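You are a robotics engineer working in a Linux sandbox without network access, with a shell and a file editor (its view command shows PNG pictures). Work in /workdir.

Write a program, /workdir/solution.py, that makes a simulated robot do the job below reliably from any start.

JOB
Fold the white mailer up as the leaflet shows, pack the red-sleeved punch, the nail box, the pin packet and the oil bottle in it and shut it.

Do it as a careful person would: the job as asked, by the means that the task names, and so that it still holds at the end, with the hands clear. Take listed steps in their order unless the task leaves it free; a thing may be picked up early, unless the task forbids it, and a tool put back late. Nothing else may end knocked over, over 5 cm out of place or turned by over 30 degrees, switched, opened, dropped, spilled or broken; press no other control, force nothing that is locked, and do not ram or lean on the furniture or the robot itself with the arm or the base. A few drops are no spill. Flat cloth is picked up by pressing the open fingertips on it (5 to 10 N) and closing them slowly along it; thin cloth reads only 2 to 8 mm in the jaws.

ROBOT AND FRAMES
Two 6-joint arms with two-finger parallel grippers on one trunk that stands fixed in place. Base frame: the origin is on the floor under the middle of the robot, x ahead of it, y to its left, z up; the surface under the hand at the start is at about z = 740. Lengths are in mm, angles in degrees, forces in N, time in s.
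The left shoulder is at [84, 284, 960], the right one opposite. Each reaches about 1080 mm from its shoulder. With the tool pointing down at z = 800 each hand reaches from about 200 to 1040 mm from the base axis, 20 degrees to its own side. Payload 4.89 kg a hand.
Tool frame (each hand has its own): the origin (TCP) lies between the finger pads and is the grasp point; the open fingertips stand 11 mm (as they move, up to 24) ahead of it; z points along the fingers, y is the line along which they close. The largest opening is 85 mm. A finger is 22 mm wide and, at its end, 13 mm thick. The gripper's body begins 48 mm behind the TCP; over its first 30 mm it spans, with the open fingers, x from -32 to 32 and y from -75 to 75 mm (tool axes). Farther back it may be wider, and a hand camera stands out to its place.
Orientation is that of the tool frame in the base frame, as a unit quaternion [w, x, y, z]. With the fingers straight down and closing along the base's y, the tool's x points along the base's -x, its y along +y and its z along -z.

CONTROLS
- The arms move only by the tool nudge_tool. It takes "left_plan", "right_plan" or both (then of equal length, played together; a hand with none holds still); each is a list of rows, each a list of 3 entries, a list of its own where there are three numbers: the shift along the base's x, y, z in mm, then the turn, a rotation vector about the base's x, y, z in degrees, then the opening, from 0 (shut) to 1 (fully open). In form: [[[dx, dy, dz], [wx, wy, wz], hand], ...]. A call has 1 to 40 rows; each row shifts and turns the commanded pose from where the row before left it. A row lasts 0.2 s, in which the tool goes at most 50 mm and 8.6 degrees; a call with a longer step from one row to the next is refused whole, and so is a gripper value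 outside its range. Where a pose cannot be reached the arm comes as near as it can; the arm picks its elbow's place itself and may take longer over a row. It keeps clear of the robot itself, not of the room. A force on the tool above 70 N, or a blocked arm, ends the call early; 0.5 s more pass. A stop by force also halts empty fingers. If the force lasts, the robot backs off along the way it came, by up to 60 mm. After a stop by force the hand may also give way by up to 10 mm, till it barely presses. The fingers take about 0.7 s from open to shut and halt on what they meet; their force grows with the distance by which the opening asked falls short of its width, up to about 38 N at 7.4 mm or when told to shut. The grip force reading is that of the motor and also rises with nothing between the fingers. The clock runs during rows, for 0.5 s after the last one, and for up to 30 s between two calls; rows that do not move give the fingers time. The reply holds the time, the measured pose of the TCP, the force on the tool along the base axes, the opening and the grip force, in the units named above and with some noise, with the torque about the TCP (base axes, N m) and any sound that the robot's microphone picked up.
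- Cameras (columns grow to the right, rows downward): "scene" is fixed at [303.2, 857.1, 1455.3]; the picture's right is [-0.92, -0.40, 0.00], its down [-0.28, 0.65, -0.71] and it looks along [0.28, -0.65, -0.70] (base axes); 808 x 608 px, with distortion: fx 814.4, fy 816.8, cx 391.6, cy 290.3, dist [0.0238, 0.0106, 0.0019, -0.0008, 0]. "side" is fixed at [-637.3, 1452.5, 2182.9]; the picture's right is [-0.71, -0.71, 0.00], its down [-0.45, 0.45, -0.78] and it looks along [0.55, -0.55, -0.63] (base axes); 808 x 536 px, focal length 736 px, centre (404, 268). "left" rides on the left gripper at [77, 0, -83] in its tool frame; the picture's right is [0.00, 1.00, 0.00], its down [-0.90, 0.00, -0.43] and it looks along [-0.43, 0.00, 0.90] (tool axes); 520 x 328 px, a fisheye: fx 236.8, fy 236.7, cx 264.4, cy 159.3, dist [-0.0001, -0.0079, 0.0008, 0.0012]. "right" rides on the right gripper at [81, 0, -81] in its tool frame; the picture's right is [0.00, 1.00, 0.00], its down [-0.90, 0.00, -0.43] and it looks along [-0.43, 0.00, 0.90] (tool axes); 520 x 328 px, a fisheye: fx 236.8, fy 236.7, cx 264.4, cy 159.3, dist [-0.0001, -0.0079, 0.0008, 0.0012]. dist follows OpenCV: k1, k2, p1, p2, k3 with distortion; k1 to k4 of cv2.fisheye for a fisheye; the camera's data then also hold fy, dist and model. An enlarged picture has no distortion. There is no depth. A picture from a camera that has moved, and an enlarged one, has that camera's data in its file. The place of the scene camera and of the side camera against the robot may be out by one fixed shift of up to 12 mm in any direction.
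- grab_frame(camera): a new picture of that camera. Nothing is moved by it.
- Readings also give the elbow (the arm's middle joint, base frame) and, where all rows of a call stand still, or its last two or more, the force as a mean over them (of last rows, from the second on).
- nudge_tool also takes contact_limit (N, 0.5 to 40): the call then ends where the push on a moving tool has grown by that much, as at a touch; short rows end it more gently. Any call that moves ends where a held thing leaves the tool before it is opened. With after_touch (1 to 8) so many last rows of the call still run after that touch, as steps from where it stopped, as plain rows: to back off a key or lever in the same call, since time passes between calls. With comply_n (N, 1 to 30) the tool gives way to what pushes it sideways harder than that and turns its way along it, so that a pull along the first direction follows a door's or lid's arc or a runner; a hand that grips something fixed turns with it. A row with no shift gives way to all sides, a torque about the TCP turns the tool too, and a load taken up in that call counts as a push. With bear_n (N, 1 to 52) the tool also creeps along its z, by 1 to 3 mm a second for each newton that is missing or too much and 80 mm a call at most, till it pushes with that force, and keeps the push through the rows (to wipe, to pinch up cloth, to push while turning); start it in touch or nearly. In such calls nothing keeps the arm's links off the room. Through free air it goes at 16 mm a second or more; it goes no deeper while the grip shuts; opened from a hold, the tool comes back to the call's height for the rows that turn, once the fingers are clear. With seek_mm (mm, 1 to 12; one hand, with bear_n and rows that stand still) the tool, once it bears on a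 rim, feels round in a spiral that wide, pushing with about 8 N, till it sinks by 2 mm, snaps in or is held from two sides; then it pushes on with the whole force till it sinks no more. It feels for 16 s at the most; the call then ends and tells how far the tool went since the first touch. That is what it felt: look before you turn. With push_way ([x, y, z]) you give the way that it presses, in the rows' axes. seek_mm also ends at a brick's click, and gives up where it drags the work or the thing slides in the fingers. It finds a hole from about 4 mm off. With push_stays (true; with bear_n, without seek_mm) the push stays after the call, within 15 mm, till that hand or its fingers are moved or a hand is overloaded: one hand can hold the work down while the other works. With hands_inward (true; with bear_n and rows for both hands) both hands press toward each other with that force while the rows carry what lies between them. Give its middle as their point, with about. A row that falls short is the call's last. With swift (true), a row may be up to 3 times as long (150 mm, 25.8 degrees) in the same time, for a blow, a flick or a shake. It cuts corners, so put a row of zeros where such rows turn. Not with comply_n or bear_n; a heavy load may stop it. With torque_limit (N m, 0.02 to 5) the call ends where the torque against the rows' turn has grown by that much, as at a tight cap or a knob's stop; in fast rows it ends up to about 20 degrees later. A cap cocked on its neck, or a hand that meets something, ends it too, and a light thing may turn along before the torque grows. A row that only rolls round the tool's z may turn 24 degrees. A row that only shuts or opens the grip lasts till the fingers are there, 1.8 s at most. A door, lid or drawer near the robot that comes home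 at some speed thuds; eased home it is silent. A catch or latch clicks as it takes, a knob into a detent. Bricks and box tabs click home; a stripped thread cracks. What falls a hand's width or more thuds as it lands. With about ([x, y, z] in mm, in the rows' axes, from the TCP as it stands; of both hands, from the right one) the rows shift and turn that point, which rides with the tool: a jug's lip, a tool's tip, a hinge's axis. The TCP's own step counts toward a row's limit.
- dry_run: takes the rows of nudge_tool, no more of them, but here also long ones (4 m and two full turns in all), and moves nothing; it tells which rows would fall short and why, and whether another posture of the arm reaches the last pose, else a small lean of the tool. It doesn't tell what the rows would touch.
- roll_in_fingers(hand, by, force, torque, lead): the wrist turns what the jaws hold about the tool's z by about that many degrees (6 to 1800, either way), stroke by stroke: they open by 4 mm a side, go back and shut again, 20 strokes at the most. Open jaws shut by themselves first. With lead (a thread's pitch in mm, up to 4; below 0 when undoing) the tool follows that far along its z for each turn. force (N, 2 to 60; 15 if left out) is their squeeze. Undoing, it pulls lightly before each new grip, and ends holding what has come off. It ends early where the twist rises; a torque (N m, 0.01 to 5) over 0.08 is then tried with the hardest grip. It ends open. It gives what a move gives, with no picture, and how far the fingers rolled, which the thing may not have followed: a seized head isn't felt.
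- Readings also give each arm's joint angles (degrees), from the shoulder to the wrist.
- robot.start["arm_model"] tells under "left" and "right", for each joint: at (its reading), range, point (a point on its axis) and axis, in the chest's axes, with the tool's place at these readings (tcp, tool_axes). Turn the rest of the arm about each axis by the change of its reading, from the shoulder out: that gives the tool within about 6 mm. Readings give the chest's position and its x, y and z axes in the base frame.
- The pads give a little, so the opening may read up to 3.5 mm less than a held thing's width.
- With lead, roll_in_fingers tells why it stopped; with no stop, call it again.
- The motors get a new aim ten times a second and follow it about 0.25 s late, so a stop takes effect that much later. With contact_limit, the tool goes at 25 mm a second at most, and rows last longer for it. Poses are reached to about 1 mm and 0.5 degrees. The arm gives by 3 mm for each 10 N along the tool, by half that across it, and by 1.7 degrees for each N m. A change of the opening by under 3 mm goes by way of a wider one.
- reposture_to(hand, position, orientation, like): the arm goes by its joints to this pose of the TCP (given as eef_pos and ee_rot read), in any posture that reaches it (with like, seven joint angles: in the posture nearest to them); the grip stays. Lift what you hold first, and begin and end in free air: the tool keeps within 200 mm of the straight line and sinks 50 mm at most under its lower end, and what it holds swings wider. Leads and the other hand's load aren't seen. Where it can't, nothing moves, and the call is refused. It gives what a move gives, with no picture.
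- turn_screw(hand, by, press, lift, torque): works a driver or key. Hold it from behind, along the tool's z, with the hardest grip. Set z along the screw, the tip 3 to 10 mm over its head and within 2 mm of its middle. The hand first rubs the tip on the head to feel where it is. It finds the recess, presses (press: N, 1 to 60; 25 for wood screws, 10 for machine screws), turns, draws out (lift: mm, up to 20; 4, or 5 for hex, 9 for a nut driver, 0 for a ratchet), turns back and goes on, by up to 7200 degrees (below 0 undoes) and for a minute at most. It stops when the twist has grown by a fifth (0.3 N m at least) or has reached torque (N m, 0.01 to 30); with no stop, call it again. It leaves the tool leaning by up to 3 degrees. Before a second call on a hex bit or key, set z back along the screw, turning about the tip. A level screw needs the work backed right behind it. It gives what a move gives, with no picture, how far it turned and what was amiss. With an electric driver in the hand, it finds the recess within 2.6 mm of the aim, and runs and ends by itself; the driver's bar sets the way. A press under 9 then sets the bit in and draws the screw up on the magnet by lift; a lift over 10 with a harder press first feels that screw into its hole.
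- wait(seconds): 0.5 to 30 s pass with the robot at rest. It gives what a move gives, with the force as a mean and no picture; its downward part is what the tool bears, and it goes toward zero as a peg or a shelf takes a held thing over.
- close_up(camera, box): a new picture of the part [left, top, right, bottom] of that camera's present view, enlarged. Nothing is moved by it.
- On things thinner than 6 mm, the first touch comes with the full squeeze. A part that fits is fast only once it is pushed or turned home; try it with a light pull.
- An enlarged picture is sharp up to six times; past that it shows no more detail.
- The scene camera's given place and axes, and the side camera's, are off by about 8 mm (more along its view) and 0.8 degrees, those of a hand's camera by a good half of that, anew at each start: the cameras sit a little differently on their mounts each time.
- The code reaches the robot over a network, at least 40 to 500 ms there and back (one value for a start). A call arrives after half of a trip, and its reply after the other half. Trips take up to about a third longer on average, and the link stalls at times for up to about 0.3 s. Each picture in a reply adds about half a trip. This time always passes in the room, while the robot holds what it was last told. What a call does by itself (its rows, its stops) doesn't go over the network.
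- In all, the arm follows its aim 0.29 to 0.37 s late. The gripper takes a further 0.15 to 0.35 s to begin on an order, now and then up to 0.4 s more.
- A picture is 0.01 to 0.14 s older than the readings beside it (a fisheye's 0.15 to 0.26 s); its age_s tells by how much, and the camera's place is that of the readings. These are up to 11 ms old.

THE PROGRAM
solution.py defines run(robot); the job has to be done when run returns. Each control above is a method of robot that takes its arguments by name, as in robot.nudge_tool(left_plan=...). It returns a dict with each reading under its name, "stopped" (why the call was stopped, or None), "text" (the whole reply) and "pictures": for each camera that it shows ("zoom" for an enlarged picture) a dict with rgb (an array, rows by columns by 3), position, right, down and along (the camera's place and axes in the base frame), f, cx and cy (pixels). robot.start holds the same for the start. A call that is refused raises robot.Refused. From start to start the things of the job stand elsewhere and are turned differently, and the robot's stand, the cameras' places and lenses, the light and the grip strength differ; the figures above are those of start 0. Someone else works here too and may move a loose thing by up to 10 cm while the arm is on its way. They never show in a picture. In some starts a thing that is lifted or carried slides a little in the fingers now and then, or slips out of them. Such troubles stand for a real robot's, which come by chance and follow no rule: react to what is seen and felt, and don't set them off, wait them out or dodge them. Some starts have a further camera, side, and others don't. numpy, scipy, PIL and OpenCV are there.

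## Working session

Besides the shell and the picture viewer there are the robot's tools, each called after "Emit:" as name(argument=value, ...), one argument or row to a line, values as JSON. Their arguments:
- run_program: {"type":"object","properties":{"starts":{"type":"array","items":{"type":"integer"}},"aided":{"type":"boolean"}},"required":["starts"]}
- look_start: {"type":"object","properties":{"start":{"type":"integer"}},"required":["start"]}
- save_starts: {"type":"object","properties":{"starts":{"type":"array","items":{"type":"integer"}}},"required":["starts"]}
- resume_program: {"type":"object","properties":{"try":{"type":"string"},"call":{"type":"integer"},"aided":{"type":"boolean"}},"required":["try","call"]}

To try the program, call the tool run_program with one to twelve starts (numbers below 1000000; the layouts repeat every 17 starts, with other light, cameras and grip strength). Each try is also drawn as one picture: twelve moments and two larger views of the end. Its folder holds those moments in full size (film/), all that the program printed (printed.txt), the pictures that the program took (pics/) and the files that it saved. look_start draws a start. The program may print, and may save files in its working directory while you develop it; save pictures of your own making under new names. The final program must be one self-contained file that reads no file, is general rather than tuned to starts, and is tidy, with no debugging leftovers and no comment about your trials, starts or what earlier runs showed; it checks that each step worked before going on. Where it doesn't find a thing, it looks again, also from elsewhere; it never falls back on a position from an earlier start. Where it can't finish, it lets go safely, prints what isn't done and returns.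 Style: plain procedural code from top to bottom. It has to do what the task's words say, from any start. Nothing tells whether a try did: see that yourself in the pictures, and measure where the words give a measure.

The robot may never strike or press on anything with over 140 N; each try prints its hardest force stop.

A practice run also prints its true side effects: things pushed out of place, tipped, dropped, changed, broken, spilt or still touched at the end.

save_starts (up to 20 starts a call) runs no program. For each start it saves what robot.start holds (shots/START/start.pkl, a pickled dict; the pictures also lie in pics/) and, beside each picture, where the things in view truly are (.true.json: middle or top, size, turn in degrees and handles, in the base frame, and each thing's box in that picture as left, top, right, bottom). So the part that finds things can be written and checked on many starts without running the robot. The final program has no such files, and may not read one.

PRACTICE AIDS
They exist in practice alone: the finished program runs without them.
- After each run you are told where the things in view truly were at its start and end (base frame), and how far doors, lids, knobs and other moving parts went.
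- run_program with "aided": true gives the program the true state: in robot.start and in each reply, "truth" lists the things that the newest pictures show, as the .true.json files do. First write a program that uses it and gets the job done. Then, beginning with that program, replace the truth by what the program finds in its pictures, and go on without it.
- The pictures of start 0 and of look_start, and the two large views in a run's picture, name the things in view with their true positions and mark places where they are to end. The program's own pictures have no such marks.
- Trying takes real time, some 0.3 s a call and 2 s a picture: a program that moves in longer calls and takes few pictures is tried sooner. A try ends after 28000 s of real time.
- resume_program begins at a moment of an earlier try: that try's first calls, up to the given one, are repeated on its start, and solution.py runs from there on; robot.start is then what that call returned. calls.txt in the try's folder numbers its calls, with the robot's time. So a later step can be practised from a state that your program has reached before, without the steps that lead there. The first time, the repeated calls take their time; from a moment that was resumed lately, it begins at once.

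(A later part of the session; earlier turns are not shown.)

```bash
cd /workdir; cat src/a_base.py src/b_arms.py; cat src/dev.py e/leaf3.py e/leaf4.py e/leaf2.py
```

```text
"""Fold the white mailer, pack the four things in it and shut it.

Lengths are in mm and angles in degrees. The mailer's own frame has its origin on the table under
the middle of its floor, u along the front wall to the right, v toward the lid and z up.
"""
import re
from types import SimpleNamespace

import cv2
import numpy as np
from scipy.spatial.transform import Rotation

HANDS = ('left', 'right')
TABLE = 740.0
CARD = 3.0
FULL = 85.0
UP = np.array([0.0, 0.0, 1.0])
FEET = {'left': np.array([60.0, 420.0, 960.0]), 'right': np.array([60.0, -420.0, 960.0])}

now = SimpleNamespace()


class Trouble(Exception):
    """A step that could not be done."""


# ---------------------------------------------------------------- geometry

def vec(*values):
    return np.array(values, float)


def unit(v):
    v = np.asarray(v, float)
    return v / np.linalg.norm(v, axis=-1, keepdims=True)


def sin(angle):
    return np.sin(np.radians(angle))


def cos(angle):
    return np.cos(np.radians(angle))


def wrap(angle):
    return (angle + 180) % 360 - 180


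def heading(v):
    return np.degrees(np.arctan2(v[1], v[0]))


def flat(angle):
    return vec(cos(angle), sin(angle), 0)


def turn(axis, angle):
    return spin(unit(axis) * np.radians(angle))


def spin(rotvec):
    return Rotation.from_rotvec(rotvec).as_matrix()


def grid(*axes):
    return np.stack(np.meshgrid(*axes, indexing='ij'), -1).reshape(-1, len(axes)).astype(float)


# ---------------------------------------------------------------- tool poses
# A waypoint is (place, axes, opening, least number of rows); None keeps what was before.

def pointing(camera_way, z=(0, 0, -1)):
    """Tool axes with the fingers along z and the camera on the given side."""
    z = unit(z)
    x = unit(camera_way - z * (z @ camera_way))
    return np.stack([x, np.cross(z, x), z], 1)


def leaning(angle, toward, camera_way=None):
    """Tool axes that lean from the upright toward one side."""
    toward = unit(toward)
    return pointing(toward if camera_way is None else camera_way, -toward * sin(angle) - UP * cos(angle))


def rolled(angle):
    """Upright tool axes; at zero the camera is on the robot's side."""
    return pointing(-flat(angle))


UPRIGHT = pointing((0, -1, 0))


def finger_reach(opening):
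    """How far the fingertips stand ahead of the TCP."""
    return np.sqrt(57.2 ** 2 - (opening / 2 - 5.7) ** 2) - 32.8


def tip_at(point, axes, opening, rows=1):
    return point - axes[:, 2] * finger_reach(opening), axes, opening, rows


def at(point, axes, opening=0, x=0, y=0, rows=1):
    """The fingertips' point (x, y) at a point of the mailer's frame, mirrored to the side at work."""
    to_base = now.axes * (now.side, 1, 1)
    point = now.origin + to_base @ (point - x * axes[:, 0] - y * axes[:, 1])
    return tip_at(point, pointing(to_base @ axes[:, 0], to_base @ axes[:, 2]), opening, rows)


def stay(rows, opening=None):
    return None, None, opening, rows


def shifted(hand, by, rows=1):
    return now.aim[hand][0] + by, None, None, rows


def within_reach(hand, place, axes):
    """The place, drawn toward the arm's foot as far as the arm needs."""
    places = place + np.outer(np.arange(0, 200, 10), unit((FEET[hand] - place) * (1, 1, 0)))
    strains = posture(hand, places, axes)[0]
    return places[np.argmax(strains < strains.min() + 1)] if np.linalg.norm(place - FEET[hand]) > 600 else place


def over(hand, waypoint, height):
    """The way to a waypoint that keeps this height over the table until it is above it."""
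    start, end = (within_reach(hand, vec(*place[:2], max(place[2], TABLE + height)), axes)
                  for place, axes, *_ in (now.aim[hand], waypoint))
    return [(start, None, None, 1), (end, waypoint[1], waypoint[2], 1), waypoint]


def set_frame(place, yaw):
    now.origin, now.axes = vec(place[0], place[1], TABLE), turn(UP, yaw)


def work_on(side):
    """Choose the right (1) or left (-1) side. Returns the hand that holds and the hand that folds."""
    now.side = side
    return HANDS[::side]


# ---------------------------------------------------------------- arms

def posture(hand, place, axes):
    """How far past its easy range the arm is at these poses, its last joint's angle, and its wrist's parts."""
    side = 1 if hand == 'left' else -1
    z = axes[..., 2]
    wrist = place - 242 * z
    out = wrist - FEET[hand]
    bearing = np.arctan2(out[..., 1], out[..., 0])
    bearing += side * np.arcsin(134 / np.maximum(np.hypot(out[..., 0], out[..., 1]), 134))
    normal = np.stack([-np.sin(bearing), np.cos(bearing), 0 * bearing], -1)
    link = unit(np.cross(z, normal) + 1e-9)
    span = np.linalg.norm(out - 100 * link + 134 * side * normal, axis=-1)
    roll = np.degrees(np.arctan2((np.cross(link, axes[..., 0]) * z).sum(-1), -(link * axes[..., 0]).sum(-1)))
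    strain = np.maximum.reduce([span - 795, 225 - span, 3 * (abs(roll) - 160), 0 * span])
    return strain, roll, np.stack([wrist, wrist - 100 * link, wrist - 100 * link + 134 * side * normal], -2)


def measured(hand):
    w, x, y, z = now.reply[hand + '_ee_rot']
    return vec(*now.reply[hand + '_eef_pos']), Rotation.from_quat([x, y, z, w]).as_matrix()


def force(hand):
    return vec(*now.reply[hand + '_contact_force'])


def width(hand):
    return now.reply[hand + '_width']


def resync(hand, share=1.0):
    """Bring the kept aim in line with the measured pose, less what the arm gives under its load."""
    (place, axes), push, (aim_place, aim_axes, opening) = measured(hand), force(hand), now.aim[hand]
    if np.linalg.norm(push) > 2.5:
        place = place - 0.15 * push - 0.15 * (push @ axes[:, 2]) * axes[:, 2]
    off = Rotation.from_matrix(axes @ aim_axes.T).as_rotvec()
    now.aim[hand] = aim_place + share * (place - aim_place), spin(share * off) @ aim_axes, opening


def lean_and_roll(axes):
    across = np.cross(-UP, axes[:, 2])
    lean = unit(across + 1e-12) * np.arctan2(np.linalg.norm(across), -axes[2, 2])
    return lean, heading(-spin(-lean) @ axes[:, 0])


def interpolate(hand, way, step, swing):
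    """One pose for each row along the waypoints. The tool rolls the way that its last joint allows."""
    (place, axes, opening), poses = now.aim[hand], []
    for waypoint in way:
        goal, goal_axes, goal_opening = (old if new is None else new for old, new in zip((place, axes, opening), waypoint))
        (lean, roll), (goal_lean, goal_roll) = lean_and_roll(axes), lean_and_roll(goal_axes)
        joint = posture(hand, goal, goal_axes)[1] - posture(hand, place, axes)[1]
        roll_by = joint + wrap(goal_roll - roll - joint)
        count = int(max(waypoint[3], np.ceil(np.linalg.norm(goal - place) / step), np.ceil(abs(roll_by) / swing)))
        while True:
            parts = np.linspace(0, 1, count + 1)
            turns = [spin(lean + (goal_lean - lean) * t) @ rolled(roll + roll_by * t) for t in parts]
            if Rotation.from_matrix([b @ a.T for a, b in zip(turns, turns[1:])]).magnitude().max() <= np.radians(swing):
                break
            count += 1
        poses += [(place + (goal - place) * t, r, opening + (goal_opening - opening) * t) for t, r in zip(parts[1:], turns[1:])]
        place, axes, opening = goal, goal_axes, goal_opening
    return poses


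def rows_for(hand, poses):
    return [[(b[0] - a[0]).tolist(), Rotation.from_matrix(b[1] @ a[1].T).as_rotvec(degrees=True).tolist(),
             float(np.clip(b[2] / FULL, 0, 1))] for a, b in zip([now.aim[hand]] + poses, poses)]


def move(ways, step=45, swing=8, **options):
    """Take each hand along its waypoints. Tells whether a touch that was asked for ended the move."""
    plans = {hand: interpolate(hand, way, step, swing) for hand, way in ways.items()}
    if now.rehearsal is not None:
        for hand, plan in plans.items():
            now.rehearsal[hand] += plan
            now.aim[hand] = plan[-1]
        return False
    while any(plans.values()):
        count = min(40, max(map(len, plans.values())))
        for hand, plan in plans.items():
            plan += [(plan or [now.aim[hand]])[-1]] * (count - len(plan))
        try:
            now.reply = now.robot.nudge_tool(**{hand + '_plan': rows_for(hand, plan[:count])
                                                for hand, plan in plans.items()}, **options)
        except now.robot.Refused as refusal:
            raise Trouble(f'a move was refused: {refusal}')
        text, stopped = now.reply['text'], now.reply['stopped'] or ''
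        row = re.search(r'row (\d+)', stopped)
        count = int(np.clip(int(row.group(1)), 1, count)) if row else count
        now.clicks += text.count('click')
        for hand, plan in plans.items():
            now.aim[hand] = plan[count - 1]
            if stopped or 'bear_n' in options or 'out of reach' in text:
                resync(hand)
            elif np.linalg.norm(force(hand)) < 2.5:
                resync(hand, 0.3)
            plan[:count] = interpolate(hand, [plan[count - 1] + (1,)], step, swing) if stopped else []
        for hand, least in list(now.held.items()):
            if width(hand) < least:
                del now.held[hand]
                raise Trouble(f'the {hand} hand lost its hold')
        if 'out of reach' in text:
            raise Trouble('a pose was out of reach')
        if 'as was asked' in stopped:
            return True
        if stopped and 'held thing' not in stopped:
            raise Trouble(stopped)
    return False


def feel_along(hand, way, limit=12):
    """Go slowly along a way that should be free."""
    if move({hand: way}, contact_limit=limit):
        raise Trouble(f'the {hand} hand met something in its way')


def bear(hand, newtons, way=(stay(6),)):
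    """Press down with this force, and go on pressing until the hand is moved again."""
    move({hand: way}, bear_n=newtons, push_stays=True, push_way=[0, 0, -1])


def press_at(hand, waypoint, newtons):
    """Come down gently on what lies at the waypoint and press on it."""
    if move({hand: [waypoint]}, contact_limit=5) and now.aim[hand][0][2] > waypoint[0][2] + 10:
        raise Trouble(f'the {hand} hand met something too high up')
    bear(hand, newtons)


def check_width(hand, least, most, what):
    if now.rehearsal is None and not least <= width(hand) <= most:
        raise Trouble(f'the {hand} hand missed {what}')


def check_hold(hand, least, most, what):
    """Make sure that the jaws have shut on a thing this wide, and watch the hold from now on."""
    check_width(hand, least, most, what)
    if now.rehearsal is None:
        now.held[hand] = least


def let_go(hand, opening, lift=110):
    now.held.pop(hand, None)
    move({hand: [shifted(hand, 3 * UP), stay(3, opening), shifted(hand, lift * UP, 3)]})


def park(hand):
    move({hand: over(hand, (vec(430, 500 if hand == 'left' else -500, 1060), rolled(0), FULL, 1), 320)})


def withdraw():
    """Put down what is held, open a little and draw the hands back the way that their fingers point, a free one first."""
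    for hand in sorted(HANDS, key=lambda hand: hand in now.held):
        if now.aim[hand][0][2] > TABLE + 280 and hand not in now.held:
            continue
        try:
            if now.held.pop(hand, None) and force(hand)[2] < 3:
                move({hand: [shifted(hand, (TABLE + 5 - now.aim[hand][0][2]) * UP)]}, contact_limit=5)
            back = -50 * now.aim[hand][1][:, 2]
            move({hand: [shifted(hand, 2 * UP), stay(3, min(FULL, width(hand) + 10)), shifted(hand, back, 5),
                         shifted(hand, back + 60 * UP, 3)]})
        except Trouble as trouble:
            print(f'withdraw: {trouble}')


def attempt(step, *arguments):
    """Do a step and tell whether it ran to its end. If not, the hands are drawn clear."""
    try:
        step(*arguments)
        return True
    except Trouble as trouble:
        print(f'{step.__name__}: {trouble}')
        withdraw()
        return False




# DEV
import zlib, base64, pickle, builtins, sys, time, traceback, copy
DEV = SimpleNamespace(T={}, n=0, data=[], scene=None, t=0, truth=False, extra=False, shots=True, stop=None, probe=())
TN = {'front': 'front wall', 'back': 'back wall', 'lid': 'lid', 'tuck': 'tuck flap'}
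for _s in ('left ', 'right '):
    TN.update({_s + a: _s + b for a, b in (('front ear', 'front ear'), ('back ear', 'back ear'), ('wing', 'lid wing'), ('outer', 'outer wall'), ('top', 'wall top'), ('inner', 'inner wall'))})
ab = lambda n: ''.join(w[0] for w in n.split()) if ' ' in n else n[:2]
def log(*a):
    with open('log.txt', 'a') as f: f.write(f'{DEV.n} {DEV.t:.0f}s ' + ' '.join(str(x) for x in a) + '\n')
def print(*a): log('PRINT', *a); builtins.print(*a)
def fm(v, d=0): return ','.join(f'{x:.{d}f}' for x in v)
def probe(s, pt):
    if DEV.scene is None: DEV.scene = s.r.grab_frame(camera='scene')['pictures']['scene']
    c = DEV.scene; d = now.origin + now.axes @ pt[:3] - c['position']; z = d @ c['along']; t = DEV.t
    x, y, w = c['cx'] + c['f'] * (d @ c['right']) / z, c['cy'] + c['f'] * (d @ c['down']) / z, c['f'] * pt[3] / z
    s.note(dict(s.r.close_up(camera='scene', box=[int(b) for b in (x - w, y - .75 * w, x + w, y + .75 * w)]), t=t))
class Proxy:
    def __init__(s, r): s.r = r; s.start = r.start; s.Refused = r.Refused; s.note(r.start)
    def note(s, r):
        DEV.t = r.get('t', DEV.t)
        for t in r.get('truth') or []: DEV.T[t['name'].replace('white mailer ', '').replace('red-sleeved ', '')] = dict(t, t=DEV.t)
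    def __getattr__(s, k):
        def call(**kw):
            r = getattr(s.r, k)(**kw); DEV.n += 1; s.note(r)
            if k == 'nudge_tool':
                for pt in DEV.probe: probe(s, pt)
                f = sys._getframe(); names = []
                while f: names.append(f'{f.f_code.co_name}:{f.f_lineno}'); f = f.f_back
                at_ = '<'.join(n for n in names[2:5] if not n.startswith(('<', 'dev_')))
                extra = [l[:150] for l in r['text'].split('\n') if not re.match(r"(t:|(left|right)(_| joints allow)|chest|stops so far|stopped|hardest press|$)", l)]
                if r['stopped'] or extra: log('   *', at_, str(r['stopped'] or '')[11:80], *extra)
                with open('trace.txt', 'a') as f:
                    o = f'{DEV.n} {at_}'
                    for h in HANDS:
                        w, x, y, z = r[h + '_ee_rot']; R = Rotation.from_quat([x, y, z, w]).as_matrix(); B, O = getattr(now, 'axes', np.eye(3)), getattr(now, 'origin', 0)
                        o += f" |{h[0].upper() if h + '_plan' in kw else h[0]} {fm(B.T @ (r[h + '_eef_pos'] + R[:, 2] * finger_reach(min(85, r[h + '_width'])) - O))} w{r[h + '_width']} F{fm(B.T @ r[h + '_contact_force'])}"
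                    m = DEV.T.get('white mailer')
                    if m: o += f" M{fm(B.T @ (m['centre'] - O * np.ones(3)))} y{m['yaw']:.0f} t{m['tilt']} " + ' '.join(f"{ab(n)}{DEV.T[t]['now']:.0f}" for n, t in TN.items() if t in DEV.T and DEV.T[t]['t'] == DEV.t and abs(DEV.T[t]['now']) > 2)
                    f.write(o + '\n')
            return r
        return call
def scene_shot(half=230):
    if not DEV.shots: return
    if DEV.scene is None: DEV.scene = now.robot.grab_frame(camera='scene')['pictures']['scene']
    c = DEV.scene; d = getattr(now, 'origin', vec(600, 0, 740)) + 60 * UP - c['position']; z = d @ c['along']
    x, y, w = c['cx'] + c['f'] * (d @ c['right']) / z, c['cy'] + c['f'] * (d @ c['down']) / z, c['f'] * half / z; H, W = c['rgb'].shape[:2]
    try: now.robot.close_up(camera='scene', box=[int(b) for b in (max(0, x - w), max(0, y - .75 * w), min(W, x + w), min(H, y + .75 * w))])
    except Exception as e: log('no shot', e)
def true_box():
    m = DEV.T.get('white mailer')
    return m and SimpleNamespace(origin=vec(*m['centre'][:2], TABLE), axes=turn(UP, m['yaw']), folds={n: DEV.T[t]['now'] for n, t in TN.items() if t in DEV.T})
def report(tag, worked=()):
    t, b = true_box(), now.box
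    s = f"{tag} at {fm(b.origin[:2])} {heading(b.axes[:, 0]):.1f}"
    if t:
        s += f" err {fm(t.axes.T @ (b.origin - t.origin) * (1, 1, 1), 1)} {wrap(heading(b.axes[:, 0]) - heading(t.axes[:, 0])):.1f}"
        s += ' ' + ' '.join(f"{ab(n)}={b.folds.get(n, 0):.0f}/{t.folds[n]:.0f}" for n in t.folds if n in worked or abs(b.folds.get(n, 0) - t.folds[n]) > 6)
    else: s += ' ' + ' '.join(f"{ab(n)}={b.folds.get(n, 0):.0f}" for n in worked)
    log(s, ' '.join(DEV.fits)); DEV.fits = []
DEV.fits = []
def hook(name):
    def deco(g):
        f = globals()[name]
        def dev_call(*a, **k): return f(*a, **k) if now.rehearsal is not None else g(f, *a, **k)
        dev_call.__name__ = name; globals()[name] = dev_call
    return deco
def dump():
    with open('data.pkl', 'ab') as f:
        while DEV.data: pickle.dump(DEV.data.pop(0), f)
def plain(o): return {k: copy.deepcopy(v) for k, v in vars(o).items()}
@hook('fit_mailer')
def dev_fit(f, *a, **k):
    r = f(*a, **k); DEV.fits.append(f'[{r[0]:.2f} {r[1]:.1f}]'); return r
@hook('snap')
def dev_snap(f, hand):
    v = f(hand); DEV.data.append(dict(kind='view', n=DEV.n, hand=hand, pic=v.lens, T=copy.deepcopy(DEV.T), t=DEV.t)); return v
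@hook('look_at_mailer')
def dev_look(f, worked=()):
    prior = plain(now.box); prior.update(origin=now.origin, axes=now.axes)
    DEV.data.append(dict(kind='look', n=DEV.n, prior=prior, worked=list(worked), mount=copy.deepcopy(now.mount)))
    if DEV.truth:
        views = look(beside_mailer(0)); box = now.box; box.origin, box.axes = now.origin, now.axes
        search_mailer(views, box, 12, 4, 4); search_folds(views, box, list(worked)); fit_mailer(views, box, {n: 8 if n in worked else 2 for n in list(PANELS)[1:]})
        if DEV.extra: look(beside_mailer(70))
        scene_shot(); report('look', worked); now.box = true_box(); set_frame(now.box.origin, heading(now.box.axes[:, 0])); dump(); return views
    try: views = f(worked)
    finally: report('look', worked); dump()
    keep_state()
    return views
@hook('find_blank')
def dev_find(f, views=None):
    try: return f(views)
    finally: report('find'); dump()
@hook('calibrate')
def dev_cal(f, *a):
    DEV.data.append(dict(kind='calibrate', n=DEV.n))
    try: return f(*a)
    finally: report('calibrate'); dump()
def thing_err(name, t):
    T = DEV.T.get(name); s = f'{name} {fm(t.centre[:2])} m{t.misfit:.1f} h{t.size[2]}'
    return s + (f" err {fm((turn(UP, T['yaw']).T @ (t.centre - T['centre']))[:2] + ({'punch': 27, 'oil bottle': 10}.get(name, 0), 0), 1)} {wrap(heading(t.way) - T['yaw']):.0f}" if T else '')
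@hook('spot_thing')
def dev_spot(f, name, views, near=None):
    t = f(name, views, near)
    if t is None or near is not None: log('  spot', thing_err(name, t) if t else name + ' NONE')
    return t
@hook('map_table')
def dev_map(f, views):
    f(views); log('things', ' | '.join(thing_err(n, t) for n, t in now.things.items()))
    DEV.data.append(dict(kind='map', fixed=now.fixed, inland=now.inland, things={n: plain(t) for n, t in now.things.items()}, box=plain(now.box))); dump()
@hook('choose_place')
def dev_place(f, *a):
    v = f(*a); log('place', fm(v)); return v
@hook('shift_thing')
def dev_shift(f, *a):
    log('shift', a[0], fm(a[1][:2]), f'{heading(a[2]):.0f}'); f(*a)
@hook('withdraw')
def dev_withdraw(f):
    scene_shot(); f()
@hook('is_in_tray')
def dev_in(f, name, views):
    v = f(name, views); T = DEV.T.get(name)
    log('in tray', name, v, f"{fm(now.axes.T @ (T['centre'] - now.origin))} y{T['yaw']} t{T['tilt']}" if T else ''); return v
@hook('make_room')
def dev_room(f):
    DEV.places = f(); return DEV.places
def keep_state():
    d = {k: copy.deepcopy(v) for k, v in vars(now).items() if k in ('mount', 'wood', 'calibrated', 'fixed', 'inland', 'origin', 'axes', 'side')}
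    d.update(box=plain(now.box), things={n: plain(t) for n, t in now.things.items()}, places=getattr(DEV, 'places', None))
    with open('states.pkl', 'ab') as f: pickle.dump((DEV.n, zlib.compress(pickle.dumps(d))), f)
def restore(robot, blob, n):
    d = pickle.loads(zlib.decompress(base64.b85decode(blob))); DEV.n = n; DEV.places = d.pop('places')
    vars(now).update(robot=robot, reply=robot.start, held={}, clicks=0, rehearsal=None, **d)
    now.box = SimpleNamespace(**now.box); now.things = {n: SimpleNamespace(**t) for n, t in now.things.items()}
    now.aim = {hand: (*measured(hand), min(FULL, width(hand))) for hand in HANDS}
    return DEV.places
real_run = run
def run(robot):
    try: real_run(Proxy(robot))
    except Trouble as e: print('STOP', e); withdraw()
    except Exception: log(traceback.format_exc()[-900:]); builtins.print('CRASH')
    dump()

DEV.k = 0
@hook('move')
def dev_move(f, *a, **k):
    try: return f(*a, **k)
    finally:
        m = DEV.T['white mailer']; DEV.k += 1
        if getattr(DEV, 'loud', 0): log('R', fm(measured('right')[0]), fm(force('right')), width('right'), 'L', fm(measured('left')[0]), fm(force('left')), 'M', fm(m['centre']), m['yaw'], *[f"{k[:4]}:{fm(DEV.T[k]['centre'])}" for k in ('left inner wall', 'lid', 'leaflet') if k in DEV.T and DEV.T[k]['t'] == DEV.t])
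@hook('strip_blank')
def dev_strip(f, l):
    DEV.loud = 1
    try: f(l)
    finally: DEV.loud = 0; scene_shot(300)
@hook('find_leaflet')
def dev_leaf(f, views):
    l = f(views); L = DEV.T.get('leaflet', dict(centre=[0, 0], yaw=0)); c = vec(*L['centre'][:2], TABLE) + turn(UP, L['yaw']) @ (210, -96.5, 0)
    log('leaflet', l and f'{fm(l.corner[:2])} {heading(l.back):.1f} pinched {pinched_length(l)}', 'true', fm(c[:2]), L['yaw'] + 90); return l
def make_room():
    scene_shot(300); raise Trouble('enough')

DEV.k = 0
@hook('move')
def dev_move(f, *a, **k):
    try: return f(*a, **k)
    finally:
        m = DEV.T['white mailer']; DEV.k += 1
        if getattr(DEV, 'loud', 0): log('R', fm(measured('right')[0]), fm(force('right')), width('right'), 'L', fm(measured('left')[0]), fm(force('left')), 'M', fm(m['centre']), m['yaw'], *[f"{k[:4]}:{fm(DEV.T[k]['centre'])}" for k in ('left inner wall', 'lid', 'leaflet') if k in DEV.T and DEV.T[k]['t'] == DEV.t])
@hook('strip_blank')
def dev_strip(f, l):
    DEV.loud = 1
    try: f(l)
    finally: DEV.loud = 0; scene_shot(300)
@hook('find_leaflet')
def dev_leaf(f, views):
    l = f(views); L = DEV.T.get('leaflet', dict(centre=[0, 0], yaw=0)); c = vec(*L['centre'][:2], TABLE) + turn(UP, L['yaw']) @ (210, -96.5, 0)
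    log('leaflet', l and f'{fm(l.corner[:2])} {heading(l.back):.1f} pinched {pinched_length(l)}', 'true', fm(c[:2]), L['yaw'] + 90); return l
def work_through(steps):
    scene_shot(300)
    if now.leaflet_home: put_leaflet_back()
    scene_shot(300); raise Trouble('enough')
```

```bash
cd /workdir; cat src/c_see.py src/d_look.py
```

```text
# ---------------------------------------------------------------- pictures

def prepare(hand, picture):
    """A hand camera's picture with its colours taken relative to the table's wood."""
    rgb = picture['rgb'].astype(np.float32) + 3
    warmth = np.log(rgb[..., 0] / rgb[..., 2])
    warm = (warmth > 0.3) & (warmth < 0.9) & (rgb[..., 0] > 50)
    if warm.sum() > 8000 or hand not in now.wood:
        now.wood[hand] = np.median(rgb[warm], 0)
    rgb /= now.wood[hand]
    r, g, b = np.moveaxis(np.log(cv2.GaussianBlur(rgb, (0, 0), 0.7)), -1, 0)
    cool, green = b - r, g - (r + b) / 2
    return SimpleNamespace(
        hand=hand, lens=picture, slip=np.zeros(6), tint=rgb[..., 2] - rgb[..., 0],
        lit=np.maximum(r, b) > -0.7,
        wood=(abs(cool) < 0.17) & (abs(green) < 0.1) & (r > -0.9),
        grey=(cool > 0.17) & (cool < 0.6) & (abs(green) < 0.09) & (b > -0.45),
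        card=(cool > 0.24) & (cool < 0.6) & (abs(green) < 0.09) & (b > -0.1),
        white=(cool > 0.24) & (cool < 0.6) & (abs(green) < 0.09) & (b > 0.4),
        red=(cool < -0.4) & (green < -0.35),
        yellow=(cool < -0.35) & (green > 0.12) & (r > -0.3),
        blue=(cool > 0.66) & (b > 0.1) & (green > -0.1),
        green=(green > 0.2) & (cool > -0.1) & (cool < 0.8) & (g > -1.2))


def camera(view):
    """The camera's place and axes, corrected for how it sits on its mount."""
    lens = view.lens
    axes = np.stack([lens['right'], lens['down'], lens['along']], 1)
    error = now.mount[view.hand] + view.slip
    return lens['position'] + axes @ error[:3], axes @ spin(error[3:])


def bend(lens, angle):
    k, square = lens['dist'], angle * angle
    return angle * (1 + square * (k[0] + square * (k[1] + square * (k[2] + square * k[3]))))


def project(view, points):
    place, axes = camera(view)
    lens, d = view.lens, (points - place) @ axes
    r = np.hypot(d[..., 0], d[..., 1]) + 1e-9
    scale = bend(lens, np.minimum(np.arctan2(r, d[..., 2]), 1.5)) / r
    return d[..., :2] * scale[..., None] * (lens['f'], lens['fy']) + (lens['cx'], lens['cy'])


def back_project(view, pixels, z):
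    """Where the rays through these pixels meet the level z."""
    place, axes = camera(view)
    lens = view.lens
    d = (pixels - (lens['cx'], lens['cy'])) / (lens['f'], lens['fy'])
    r = np.linalg.norm(d, axis=1, keepdims=True) + 1e-9
    angle = 2 * r - bend(lens, r)
    rays = np.hstack([d / r * np.sin(angle), np.cos(angle)]) @ axes.T
    return place + rays * (z - place[2]) / np.minimum(rays[:, 2:], -0.05)


def lookup(image, pixels):
    """The image's values at the nearest pixels; zero outside it."""
    x, y = np.moveaxis(np.rint(pixels).astype(int), -1, 0)
    inside = (x >= 0) & (x < image.shape[1]) & (y >= 0) & (y < image.shape[0])
    return image[np.where(inside, y, 0), np.where(inside, x, 0)] * inside


# ---------------------------------------------------------------- the mailer's model

def cut_panels():
    """Each panel of the flat blank: its parent, a point on its crease, its way out and its outline."""
    def across(half):
        return half + [(-u, v) for u, v in half[::-1]]

    def along(half):
        return half + [(u, -v) for u, v in half[::-1]]

    corner = [(72 + 20 * cos(a), 268 + 20 * sin(a)) for a in range(0, 91, 30)]
    ear = [(104.8, 61), (158.8, 61), (158.8, 101), (135, 115.3), (104.8, 117.2)]
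    wing = [(96.8, 122), (112, 126.3), (125.3, 137), (140.6, 156.8), (148, 170), (148, 209), (96.8, 227.5)]
    inner = [(175.9, 56), (233.4, 53), (233.4, 42), (235.4, 40), (235.4, 20), (233.4, 18)]
    panels = {
        'floor': (None, (0, 0), 0, across([(108.3, -59), (108.3, 59)])),
        'front': ('floor', (0, -59), -90, across([(5, -110), (10.5, -119.2), (104.8, -119.2), (104.8, -59)])),
        'back': ('floor', (0, 59), 90, across([(104.8, 59), (104.8, 120)])),
        'lid': ('back', (0, 120), 90, across([(96.8, 120), (96.8, 235)])),
        'tuck': ('lid', (0, 235), 90, across([(92, 235)] + corner))}
    for s, name in ((1, 'right '), (-1, 'left ')):
        for part, parent, u, outline in (
                ('front ear', 'front', 104.8, [(u, -v) for u, v in ear]),
                ('back ear', 'back', 104.8, ear),
                ('wing', 'lid', 96.8, wing),
                ('outer', 'floor', 108.3, along([(108.3, 60.3), (169.1, 60.3)])),
                ('top', name + 'outer', 169.1, along([(169.1, 58), (175.9, 58)])),
                ('inner', name + 'top', 175.9, along(inner))):
            panels[name + part] = (parent, (s * u, 0), 90 - 90 * s, [(s * a, b) for a, b in outline])
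    return panels


PANELS = cut_panels()


def rim(outline):
    """Points along an outline, on both faces of the card, with the outline's direction there."""
    points, ways = [], []
    for a, b in zip(np.array(outline, float), np.roll(outline, -1, 0)):
        count = int(np.ceil(np.linalg.norm(b - a) / 7))
        points += [a + (b - a) * i / count for i in range(count)]
        ways += [unit(b - a) * (i > 0) for i in range(count)]
    return (np.vstack([np.c_[points, np.full(len(points), z)] for z in (0, CARD)]),
            np.vstack([np.c_[ways, np.zeros(len(ways))]] * 2))


RIMS = {name: rim(panel[3]) for name, panel in PANELS.items()}


def pose_mailer(box):
    """The rim points of the folded mailer in the base frame, and each crease's place, axis and panels."""
    frames, creases, points, ways, owners = {None: (box.axes, box.origin)}, {}, [], [], []
    for name, (parent, at, way, _) in PANELS.items():
        axes, origin = frames[parent]
        at, axis = vec(*at, CARD / 2), flat(way - 90)
        fold = turn(axis, box.folds.get(name, 0))
        frames[name] = axes @ fold, origin + axes @ (at - fold @ at)
        creases[name] = origin + axes @ at, axes @ axis, []
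        above = name
        while above:
            creases[above][2].append(name)
            above = PANELS[above][0]
        points.append(RIMS[name][0] @ frames[name][0].T + frames[name][1])
        ways.append(RIMS[name][1] @ frames[name][0].T)
        owners += [name] * len(points[-1])
    return np.vstack(points), np.vstack(ways), np.array(owners), creases


def silhouette(view, points, owners, zoom=1):
    mask = np.zeros(np.multiply(view.wood.shape, zoom), np.uint8)
    pixels = np.rint(((project(view, points) + 0.5) * zoom - 0.5) * 16).astype(np.int32)
    for name in PANELS:
        for face in np.split(pixels[owners == name], 2):
            cv2.fillPoly(mask, [face], 1, shift=4)
    return cv2.morphologyEx(mask, cv2.MORPH_CLOSE, np.ones((4 * zoom + 1,) * 2, np.uint8))


def outline_in(view, points, ways, owners):
    """The rim points on the mailer's outline in this view: their numbers, pixels, outward normals,
    and how far the outline shifts outward for each mm that they move."""
    mask = silhouette(view, points, owners, 3)
    pixels = project(view, points)
    along = project(view, points + ways) - pixels
    normals = unit(along[:, ::-1] * (1, -1) + 1e-9)
    ahead, behind = (lookup(mask, (pixels + d * normals) * 3 + 1) for d in (0.8, -0.8))
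    normals *= np.where(ahead, -1, 1)[:, None]
    keep = np.flatnonzero((ahead != behind) & (np.linalg.norm(along, axis=1) > 0.1))
    pixels, normals = pixels[keep], normals[keep]
    gains = np.stack([((project(view, points[keep] + e) - pixels) * normals).sum(1) for e in np.eye(3)], 1)
    return keep, pixels, normals, gains


def edge_offsets(view, pixels, normals, span):
    """How far along each normal the card gives way to wood, and whether it does so within the span."""
    steps = np.arange(-span - 3, span + 3.1, 0.5)
    line = (pixels[:, None] + steps[:, None] * normals[:, None]).astype(np.float32)
    tint = cv2.remap(view.tint, line[..., 0], line[..., 1], cv2.INTER_LINEAR)
    drop = cv2.GaussianBlur(tint[:, :-4] - tint[:, 4:], (7, 1), 1.2)[:, 3:-3]
    valid = lookup(view.card, line[:, 1:-11]) & lookup(view.wood, line[:, 11:-1])
    best = np.argmax(drop[:, 1:-1] * valid * np.exp(-(steps[6:-6] / span) ** 2 / 4), 1)
    before, at, after = (drop[np.arange(len(best)), best + i] for i in range(3))
    offsets = steps[6:-6][best] + np.clip((before - after) / np.minimum(before - 2 * at + after, -1e-6) / 4, -0.5, 0.5)
    return offsets, valid[np.arange(len(best)), best] & (at > 0.08)


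def search_mailer(views, box, reach, swing, step):
    """Move the model to where, within this reach and swing, its outline best parts card from wood."""
    points, ways, owners, _ = pose_mailer(box)
    shifts = grid(np.arange(-reach, reach + 1, step), np.arange(-reach, reach + 1, step), [0])
    yaws = np.arange(-swing, swing + 0.1, step / 3)
    scores = np.zeros((len(yaws), len(shifts)))
    for view in views:
        keep, _, _, gains = outline_in(view, points, ways, owners)
        few = slice(None, None, len(keep) // 70 + 1)
        edge, out = points[keep[few]] - box.origin, unit(gains[few] * (1, 1, 0)) * step
        for i, yaw in enumerate(yaws):
            inner, outer = (project(view, (edge + d) @ turn(UP, yaw).T + box.origin + shifts[:, None])
                            for d in (-out, out))
            card, wood = lookup(view.card, inner), lookup(view.wood, outer)
            scores[i] += (card & wood).sum(1) - lookup(view.wood, inner).sum(1)
    i, j = np.unravel_index(scores.argmax(), scores.shape)
    box.origin, box.axes = box.origin + shifts[j], turn(UP, yaws[i]) @ box.axes


def search_folds(views, box, expected):
    """Turn each of these creases, and the next one with it, to where the model covers most card and least wood.

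    A crease leaves its expected angle only as far as the pictures speak for that.
    """
    def worth_of(view):
        height, breadth = view.wood.shape
        behind = back_project(view, grid(range(height), range(breadth))[:, ::-1], TABLE)
        over_table = now.inland[cells(behind)].reshape(height, breadth) > 10
        return (view.white | view.grey & over_table) * 1.2 - view.wood * 0.8 - 0.2

    worths, names = [worth_of(view) for view in views], list(expected)
    box.folds = {**expected, **box.folds}

    def score(folds):
        points, _, owners, _ = pose_mailer(SimpleNamespace(origin=box.origin, axes=box.axes, folds=folds))
        return (sum((silhouette(view, points, owners) * worth).sum() for view, worth in zip(views, worths))
                - 3 * sum(abs(folds[name] - expected[name]) for name in names))

    for name in names:
        options = [{**box.folds, name: angle, child: next_angle} for child in names if PANELS[child][0] == name
                   for angle, next_angle in grid(range(0, 91, 15), range(0, 91, 15))]
        box.folds = max([box.folds] + options, key=score)
    for name in names * 2:
        box.folds = max([box.folds] + [{**box.folds, name: angle} for angle in (expected[name], *range(0, 100, 8))], key=score)


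def fit_mailer(views, box, loose, rise=0.5, learn=False):
    """Fit the model's pose and its loose creases (name: how unsure) to its outline in the views.

    rise tells how far its floor may be off the table. With learn, the cameras' mounts are fitted too.
    Returns the share of the outline that is seen where it should be, and how unsure the pose stays.
    """
    first, count = dict(box.folds), 6 + len(loose)
    mount = [3, 3, 3, 0.005, 0.005, 0.005]
    unsure = np.concatenate([[50, 50, rise, rise / 130, rise / 130, 0.5], np.radians(list(loose.values())),
                             np.multiply(mount * 2, 1 if learn else 1e-4)]
                            + [np.multiply(mount, 0.25 if now.calibrated or learn else 1)] * len(views))
    for span in (10, 8, 6, 4, 3, 2, 2, 2):
        points, ways, owners, creases = pose_mailer(box)
        state = np.concatenate([[0, 0, box.origin[2] - TABLE, -box.axes[1, 2], box.axes[0, 2], 0],
                                [np.radians(box.folds.get(n, 0) - first.get(n, 0)) for n in loose]]
                               + [now.mount[hand] * learn for hand in HANDS] + [view.slip for view in views])
        matrix, pull, hits, shown = np.diag(unsure ** -2.0), -state / unsure ** 2, 0, 1
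        for k, view in enumerate(views):
            keep, pixels, normals, gains = outline_in(view, points, ways, owners)
            if not len(keep):
                continue
            offsets, found = edge_offsets(view, pixels, normals, span)
            at, (place, axes) = points[keep], camera(view)
            slopes = np.zeros((len(keep), len(unsure)))
            slopes[:, :6] = np.c_[gains, np.cross(at - box.origin, gains)]
            for j, name in enumerate(loose):
                pivot, axis, moved = creases[name]
                slopes[:, 6 + j] = np.cross(at - pivot, gains) @ axis * np.isin(owners[keep], moved)
            for block in (HANDS.index(view.hand), 2 + k):
                slopes[:, count + 6 * block:][:, :6] = -np.c_[gains @ axes, np.cross(at - place, gains) @ axes]
            weights = found / (1 + (offsets / (span / 4)) ** 2) / (span / 2.5) ** 2
            matrix += slopes.T @ (slopes * weights[:, None])
            pull += slopes.T @ (offsets * weights)
            hits += (found & (abs(offsets) < 1.2)).sum()
            inner, outer = pixels - 3 * normals, pixels + 3 * normals
            shown += (lookup(view.wood, inner) | lookup(view.card, inner) & lookup(view.wood, outer) | found).sum()
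        change = np.linalg.solve(matrix, pull)
        box.origin, box.axes = box.origin + change[:3], spin(change[3:6]) @ box.axes
        for name, angle in zip(loose, np.degrees(change[6:count])):
            box.folds[name] = box.folds.get(name, 0) + angle
        for held, part in zip([now.mount[hand] for hand in HANDS] + [view.slip for view in views],
                              change[count:].reshape(-1, 6)):
            held += part
    spread = np.sqrt(np.diag(np.linalg.inv(matrix)))
    return hits / shown, max(spread[0], spread[1], spread[5] * 100)


# ---------------------------------------------------------------- the things to pack

THINGS = {
    'punch': ('red', (60, 32, 32)),
    'nail box': ('yellow', (70, 42, 22)),
    'pin packet': ('blue', (55, 36, 18)),
    'oil bottle': ('white', (50, 31, 18))}


def blobs(mask, least):
    """The outlines of a mask's patches."""
    mask = cv2.morphologyEx(mask.astype(np.uint8), cv2.MORPH_CLOSE, np.ones((3, 3), np.uint8))
    outlines = cv2.findContours(mask, cv2.RETR_EXTERNAL, cv2.CHAIN_APPROX_NONE)[0]
    return [outline[:, 0].astype(float) for outline in outlines if len(outline) >= least]


def match_block(view, outline, size, level, rounded):
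    """Fit a block of this size, lying on any face at this level, to an outline in the picture."""
    ways, yaws, best = np.arange(0, 180, 7.5), np.arange(180.0), None
    rays = np.stack([cos(ways), sin(ways)])
    for order in ((0, 1, 2), (0, 2, 1), (1, 2, 0))[:1 if rounded else 3]:
        length, width, height = (size[i] for i in order)
        points = back_project(view, outline, TABLE + level + height / 2)
        low, high = (points[:, :2] @ rays).min(0), (points[:, :2] @ rays).max(0)
        sight = points.mean(0) - camera(view)[0]
        ends, sides = length * abs(cos(ways - yaws[:, None])), width * abs(sin(ways - yaws[:, None]))
        slant = abs(sight[:2] @ rays / sight[2]) * height
        misses = high - low - ends - (np.hypot(sides, slant) if rounded else sides + slant)
        misfits = np.hypot(misses.std(1), 0.4 * misses.mean(1)) + 1.5 * (height > size[2])
        if best is None or misfits.min() < best.misfit:
            centre = vec(*np.linalg.lstsq(rays.T, (low + high) / 2, rcond=None)[0], points[0, 2])
            best = SimpleNamespace(centre=centre, way=flat(yaws[misfits.argmin()]), misfit=misfits.min(),
                                   size=(length, width, height), distance=np.linalg.norm(sight))
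    return best


def spot_thing(name, views, near=None):
    """The best match for a thing on the table in these views, or None. Its way points to the shaft or the nozzle."""
    colour, size = THINGS[name]
    found = []
    for view in views:
        mask, nozzles = getattr(view, colour), None
        if name == 'oil bottle':
            points, _, owners, _ = pose_mailer(now.box)
            mask = mask & (cv2.dilate(silhouette(view, points, owners), np.ones((5, 5), np.uint8)) == 0)
            nozzles = [back_project(view, outline, TABLE + 9).mean(0) for outline in blobs(view.green, 3)]
        for outline in blobs(mask, 16):
            thing = match_block(view, outline, size, 6 * (name == 'punch'), name == 'punch')
            if name == 'punch':
                ends = [lookup(view.wood, project(view, thing.centre + np.outer(s * np.arange(45, 95, 3), thing.way)))
                        for s in (1, -1)]
                thing.way *= 1 if ends[0].sum() < ends[1].sum() else -1
            if nozzles is not None:
                own = [n - thing.centre for n in nozzles if np.linalg.norm(n - thing.centre) < 48]
                if not own:
                    continue
                thing.way *= 1 if own[0] @ thing.way > 0 else -1
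            x, y, _ = thing.centre
            if thing.misfit < 6 and (x > 320 and abs(y) < 610 if near is None else np.linalg.norm(thing.centre - near) < 160):
                found.append(thing)
    for thing in found:
        thing.witnesses = sum(np.linalg.norm(other.centre - thing.centre) < 9 for other in found)
    return min((thing for thing in found if near is not None or thing.witnesses > 1), default=None,
               key=lambda thing: thing.misfit + thing.distance / 150 - thing.witnesses)


# ---------------------------------------------------------------- the leaflet's stand

LEAFLET_WIDTH, LEAFLET_LEAN = 420, 27.5


def spot_leaflet(view):
    """The leaflet's front right corner and its ways back, left and up its board; None if too little of it is seen."""
    def outline(out):
        return np.vstack([grid([-out], range(10, LEAFLET_WIDTH, 25), [0]) if out > 0 else
                          grid([0], range(10, LEAFLET_WIDTH, 25), [0]) - out * slope]
                         + [np.outer(range(10, 130, 12), slope) + (0, y, 0) for y in (-out, LEAFLET_WIDTH + out)])

    corner, yaw, slope = vec(780, 200, TABLE), 0, vec(sin(LEAFLET_LEAN), 0, cos(LEAFLET_LEAN))
    for step, count in ((12, 15), (3, 5)):
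        steps = step * np.arange(-count, count + 1)
        corners, yaws = corner + grid(steps, steps, [0]), yaw + step * np.arange(-5, 6) / 4
        scores = np.zeros((len(yaws), len(corners)))
        for i, angle in enumerate(yaws):
            inner, outer = (project(view, corners[:, None] + outline(out) @ turn(UP, angle).T) for out in (-step - 2, step + 2))
            scores[i] = (lookup(view.grey, inner) & lookup(view.wood, outer)).mean(1) - lookup(view.wood, inner).mean(1)
        i, j = np.unravel_index(scores.argmax(), scores.shape)
        corner, yaw = corners[j], yaws[i]
    if scores.max() < 0.45:
        return None
    return SimpleNamespace(corner=corner, back=flat(yaw), left=flat(yaw + 90), slope=turn(UP, yaw) @ slope)


# ---------------------------------------------------------------- looking
# A station is the place of the TCP and the roll of the upright tool.

STATIONS = ({'left': (500, 200, 1120, 0), 'right': (500, -200, 1120, 0)},
            {'left': (450, 480, 1100, 0), 'right': (680, -150, 1100, 0)},
            {'left': (640, 300, 1130, 0), 'right': (470, -420, 1100, 0)})


def go_to(stations):
    move({hand: over(hand, (within_reach(hand, vec(*place), rolled(roll)), rolled(roll), FULL, 1), 300) + [stay(3)]
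          for hand, (*place, roll) in stations.items()})


def snap(hand):
    return prepare(hand, now.robot.grab_frame(camera=hand)['pictures'][hand])


def look(stations):
    attempt(go_to, stations)
    return [snap(hand) for hand in stations]


def beside_mailer(roll=0):
    x, y, _ = now.origin + (45 * now.axes[:, 1] if angle_of('back') < 15 else 0) - (40 * cos(roll), 0, 0)
    return {'left': (x, y + 190, 1045, -roll), 'right': (x, y - 190, 1045, roll)}


def find_blank(views=None):
    """Find the flat blank in these views, or else in new ones."""
    for stations in STATIONS[:1] + STATIONS:
        views = views or look(stations)
        now.box = SimpleNamespace(origin=vec(640, 0, TABLE), axes=np.eye(3), folds={})
        search_mailer(views[1:], now.box, 300, 180, 15)
        search_mailer(views, now.box, 18, 6, 6)
        if fit_mailer(views, now.box, {}, rise=6)[0] > 0.7:
            set_frame(now.box.origin, heading(now.box.axes[:, 0]))
            return views
        views = None
    raise Trouble('the mailer was not found')


def calibrate():
    """Learn how the hand cameras sit on their mounts from the flat blank, seen with the tools rolled three ways."""
    box = now.box
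    for least in (0.95, 0.92, 0.88, 0.84, 0.8):
        x, y, _ = now.origin + 45 * now.axes[:, 1]
        views = [view for roll, z in ((-80, 1060), (80, 1060), (0, 1130))
                 for view in look({'left': (x, y + 140, z, roll), 'right': (x, y - 140, z, roll)})]
        box.origin, box.axes = now.origin, now.axes
        search_mailer(views[-2:], box, 120, 24, 12)
        search_mailer(views[-2:], box, 12, 4, 4)
        for rise in (0.5, 4):
            share, _ = fit_mailer(views, box, {'back': 1, 'lid': 1, 'tuck': 1}, rise, learn=True)
            now.origin, now.axes = box.origin, box.axes
            if share > least:
                now.calibrated = True
                return views
    raise Trouble('the blank was not seen clearly')


def look_at_mailer(worked=()):
    """Fit the mailer's model to new pictures. The creases just worked on may stand at any angle."""
    box, views, expected = now.box, [], {name: angle_of(name) for name in worked}
    box.origin, box.axes = now.origin, now.axes
    for roll, reach, swing, step, least in ((0, 12, 4, 4, 0.77), (70, 42, 12, 6, 0.66), (0, 135, 36, 9, 0.6),
                                            (70, 135, 36, 9, 0.55)):
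        views = (views if roll else []) + look(beside_mailer(roll))
        search_mailer(views, box, reach, swing, step)
        search_folds(views, box, expected)
        share, unsure = fit_mailer(views, box, {name: 8 if name in worked else 2 for name in list(PANELS)[1:]})
        if share > least and unsure < 1.5:
            set_frame(box.origin, heading(box.axes[:, 0]))
            return views
    raise Trouble('the mailer was not seen clearly')


def find_leaflet(views):
    """Find the leaflet in the first of these views, or else in new ones of the left hand. None if it is not seen."""
    leaflet = views and spot_leaflet(views[0])
    for stations in STATIONS:
        leaflet = leaflet or spot_leaflet(*look({'left': stations['left']}))
    return leaflet


def find_thing(name, views):
    """Find a thing in these views, or else in more of them."""
    for stations in STATIONS + STATIONS[:1]:
        thing = spot_thing(name, views)
        if thing:
            return thing
        views = views + look(stations)
    raise Trouble(f'the {name} was not found')
```

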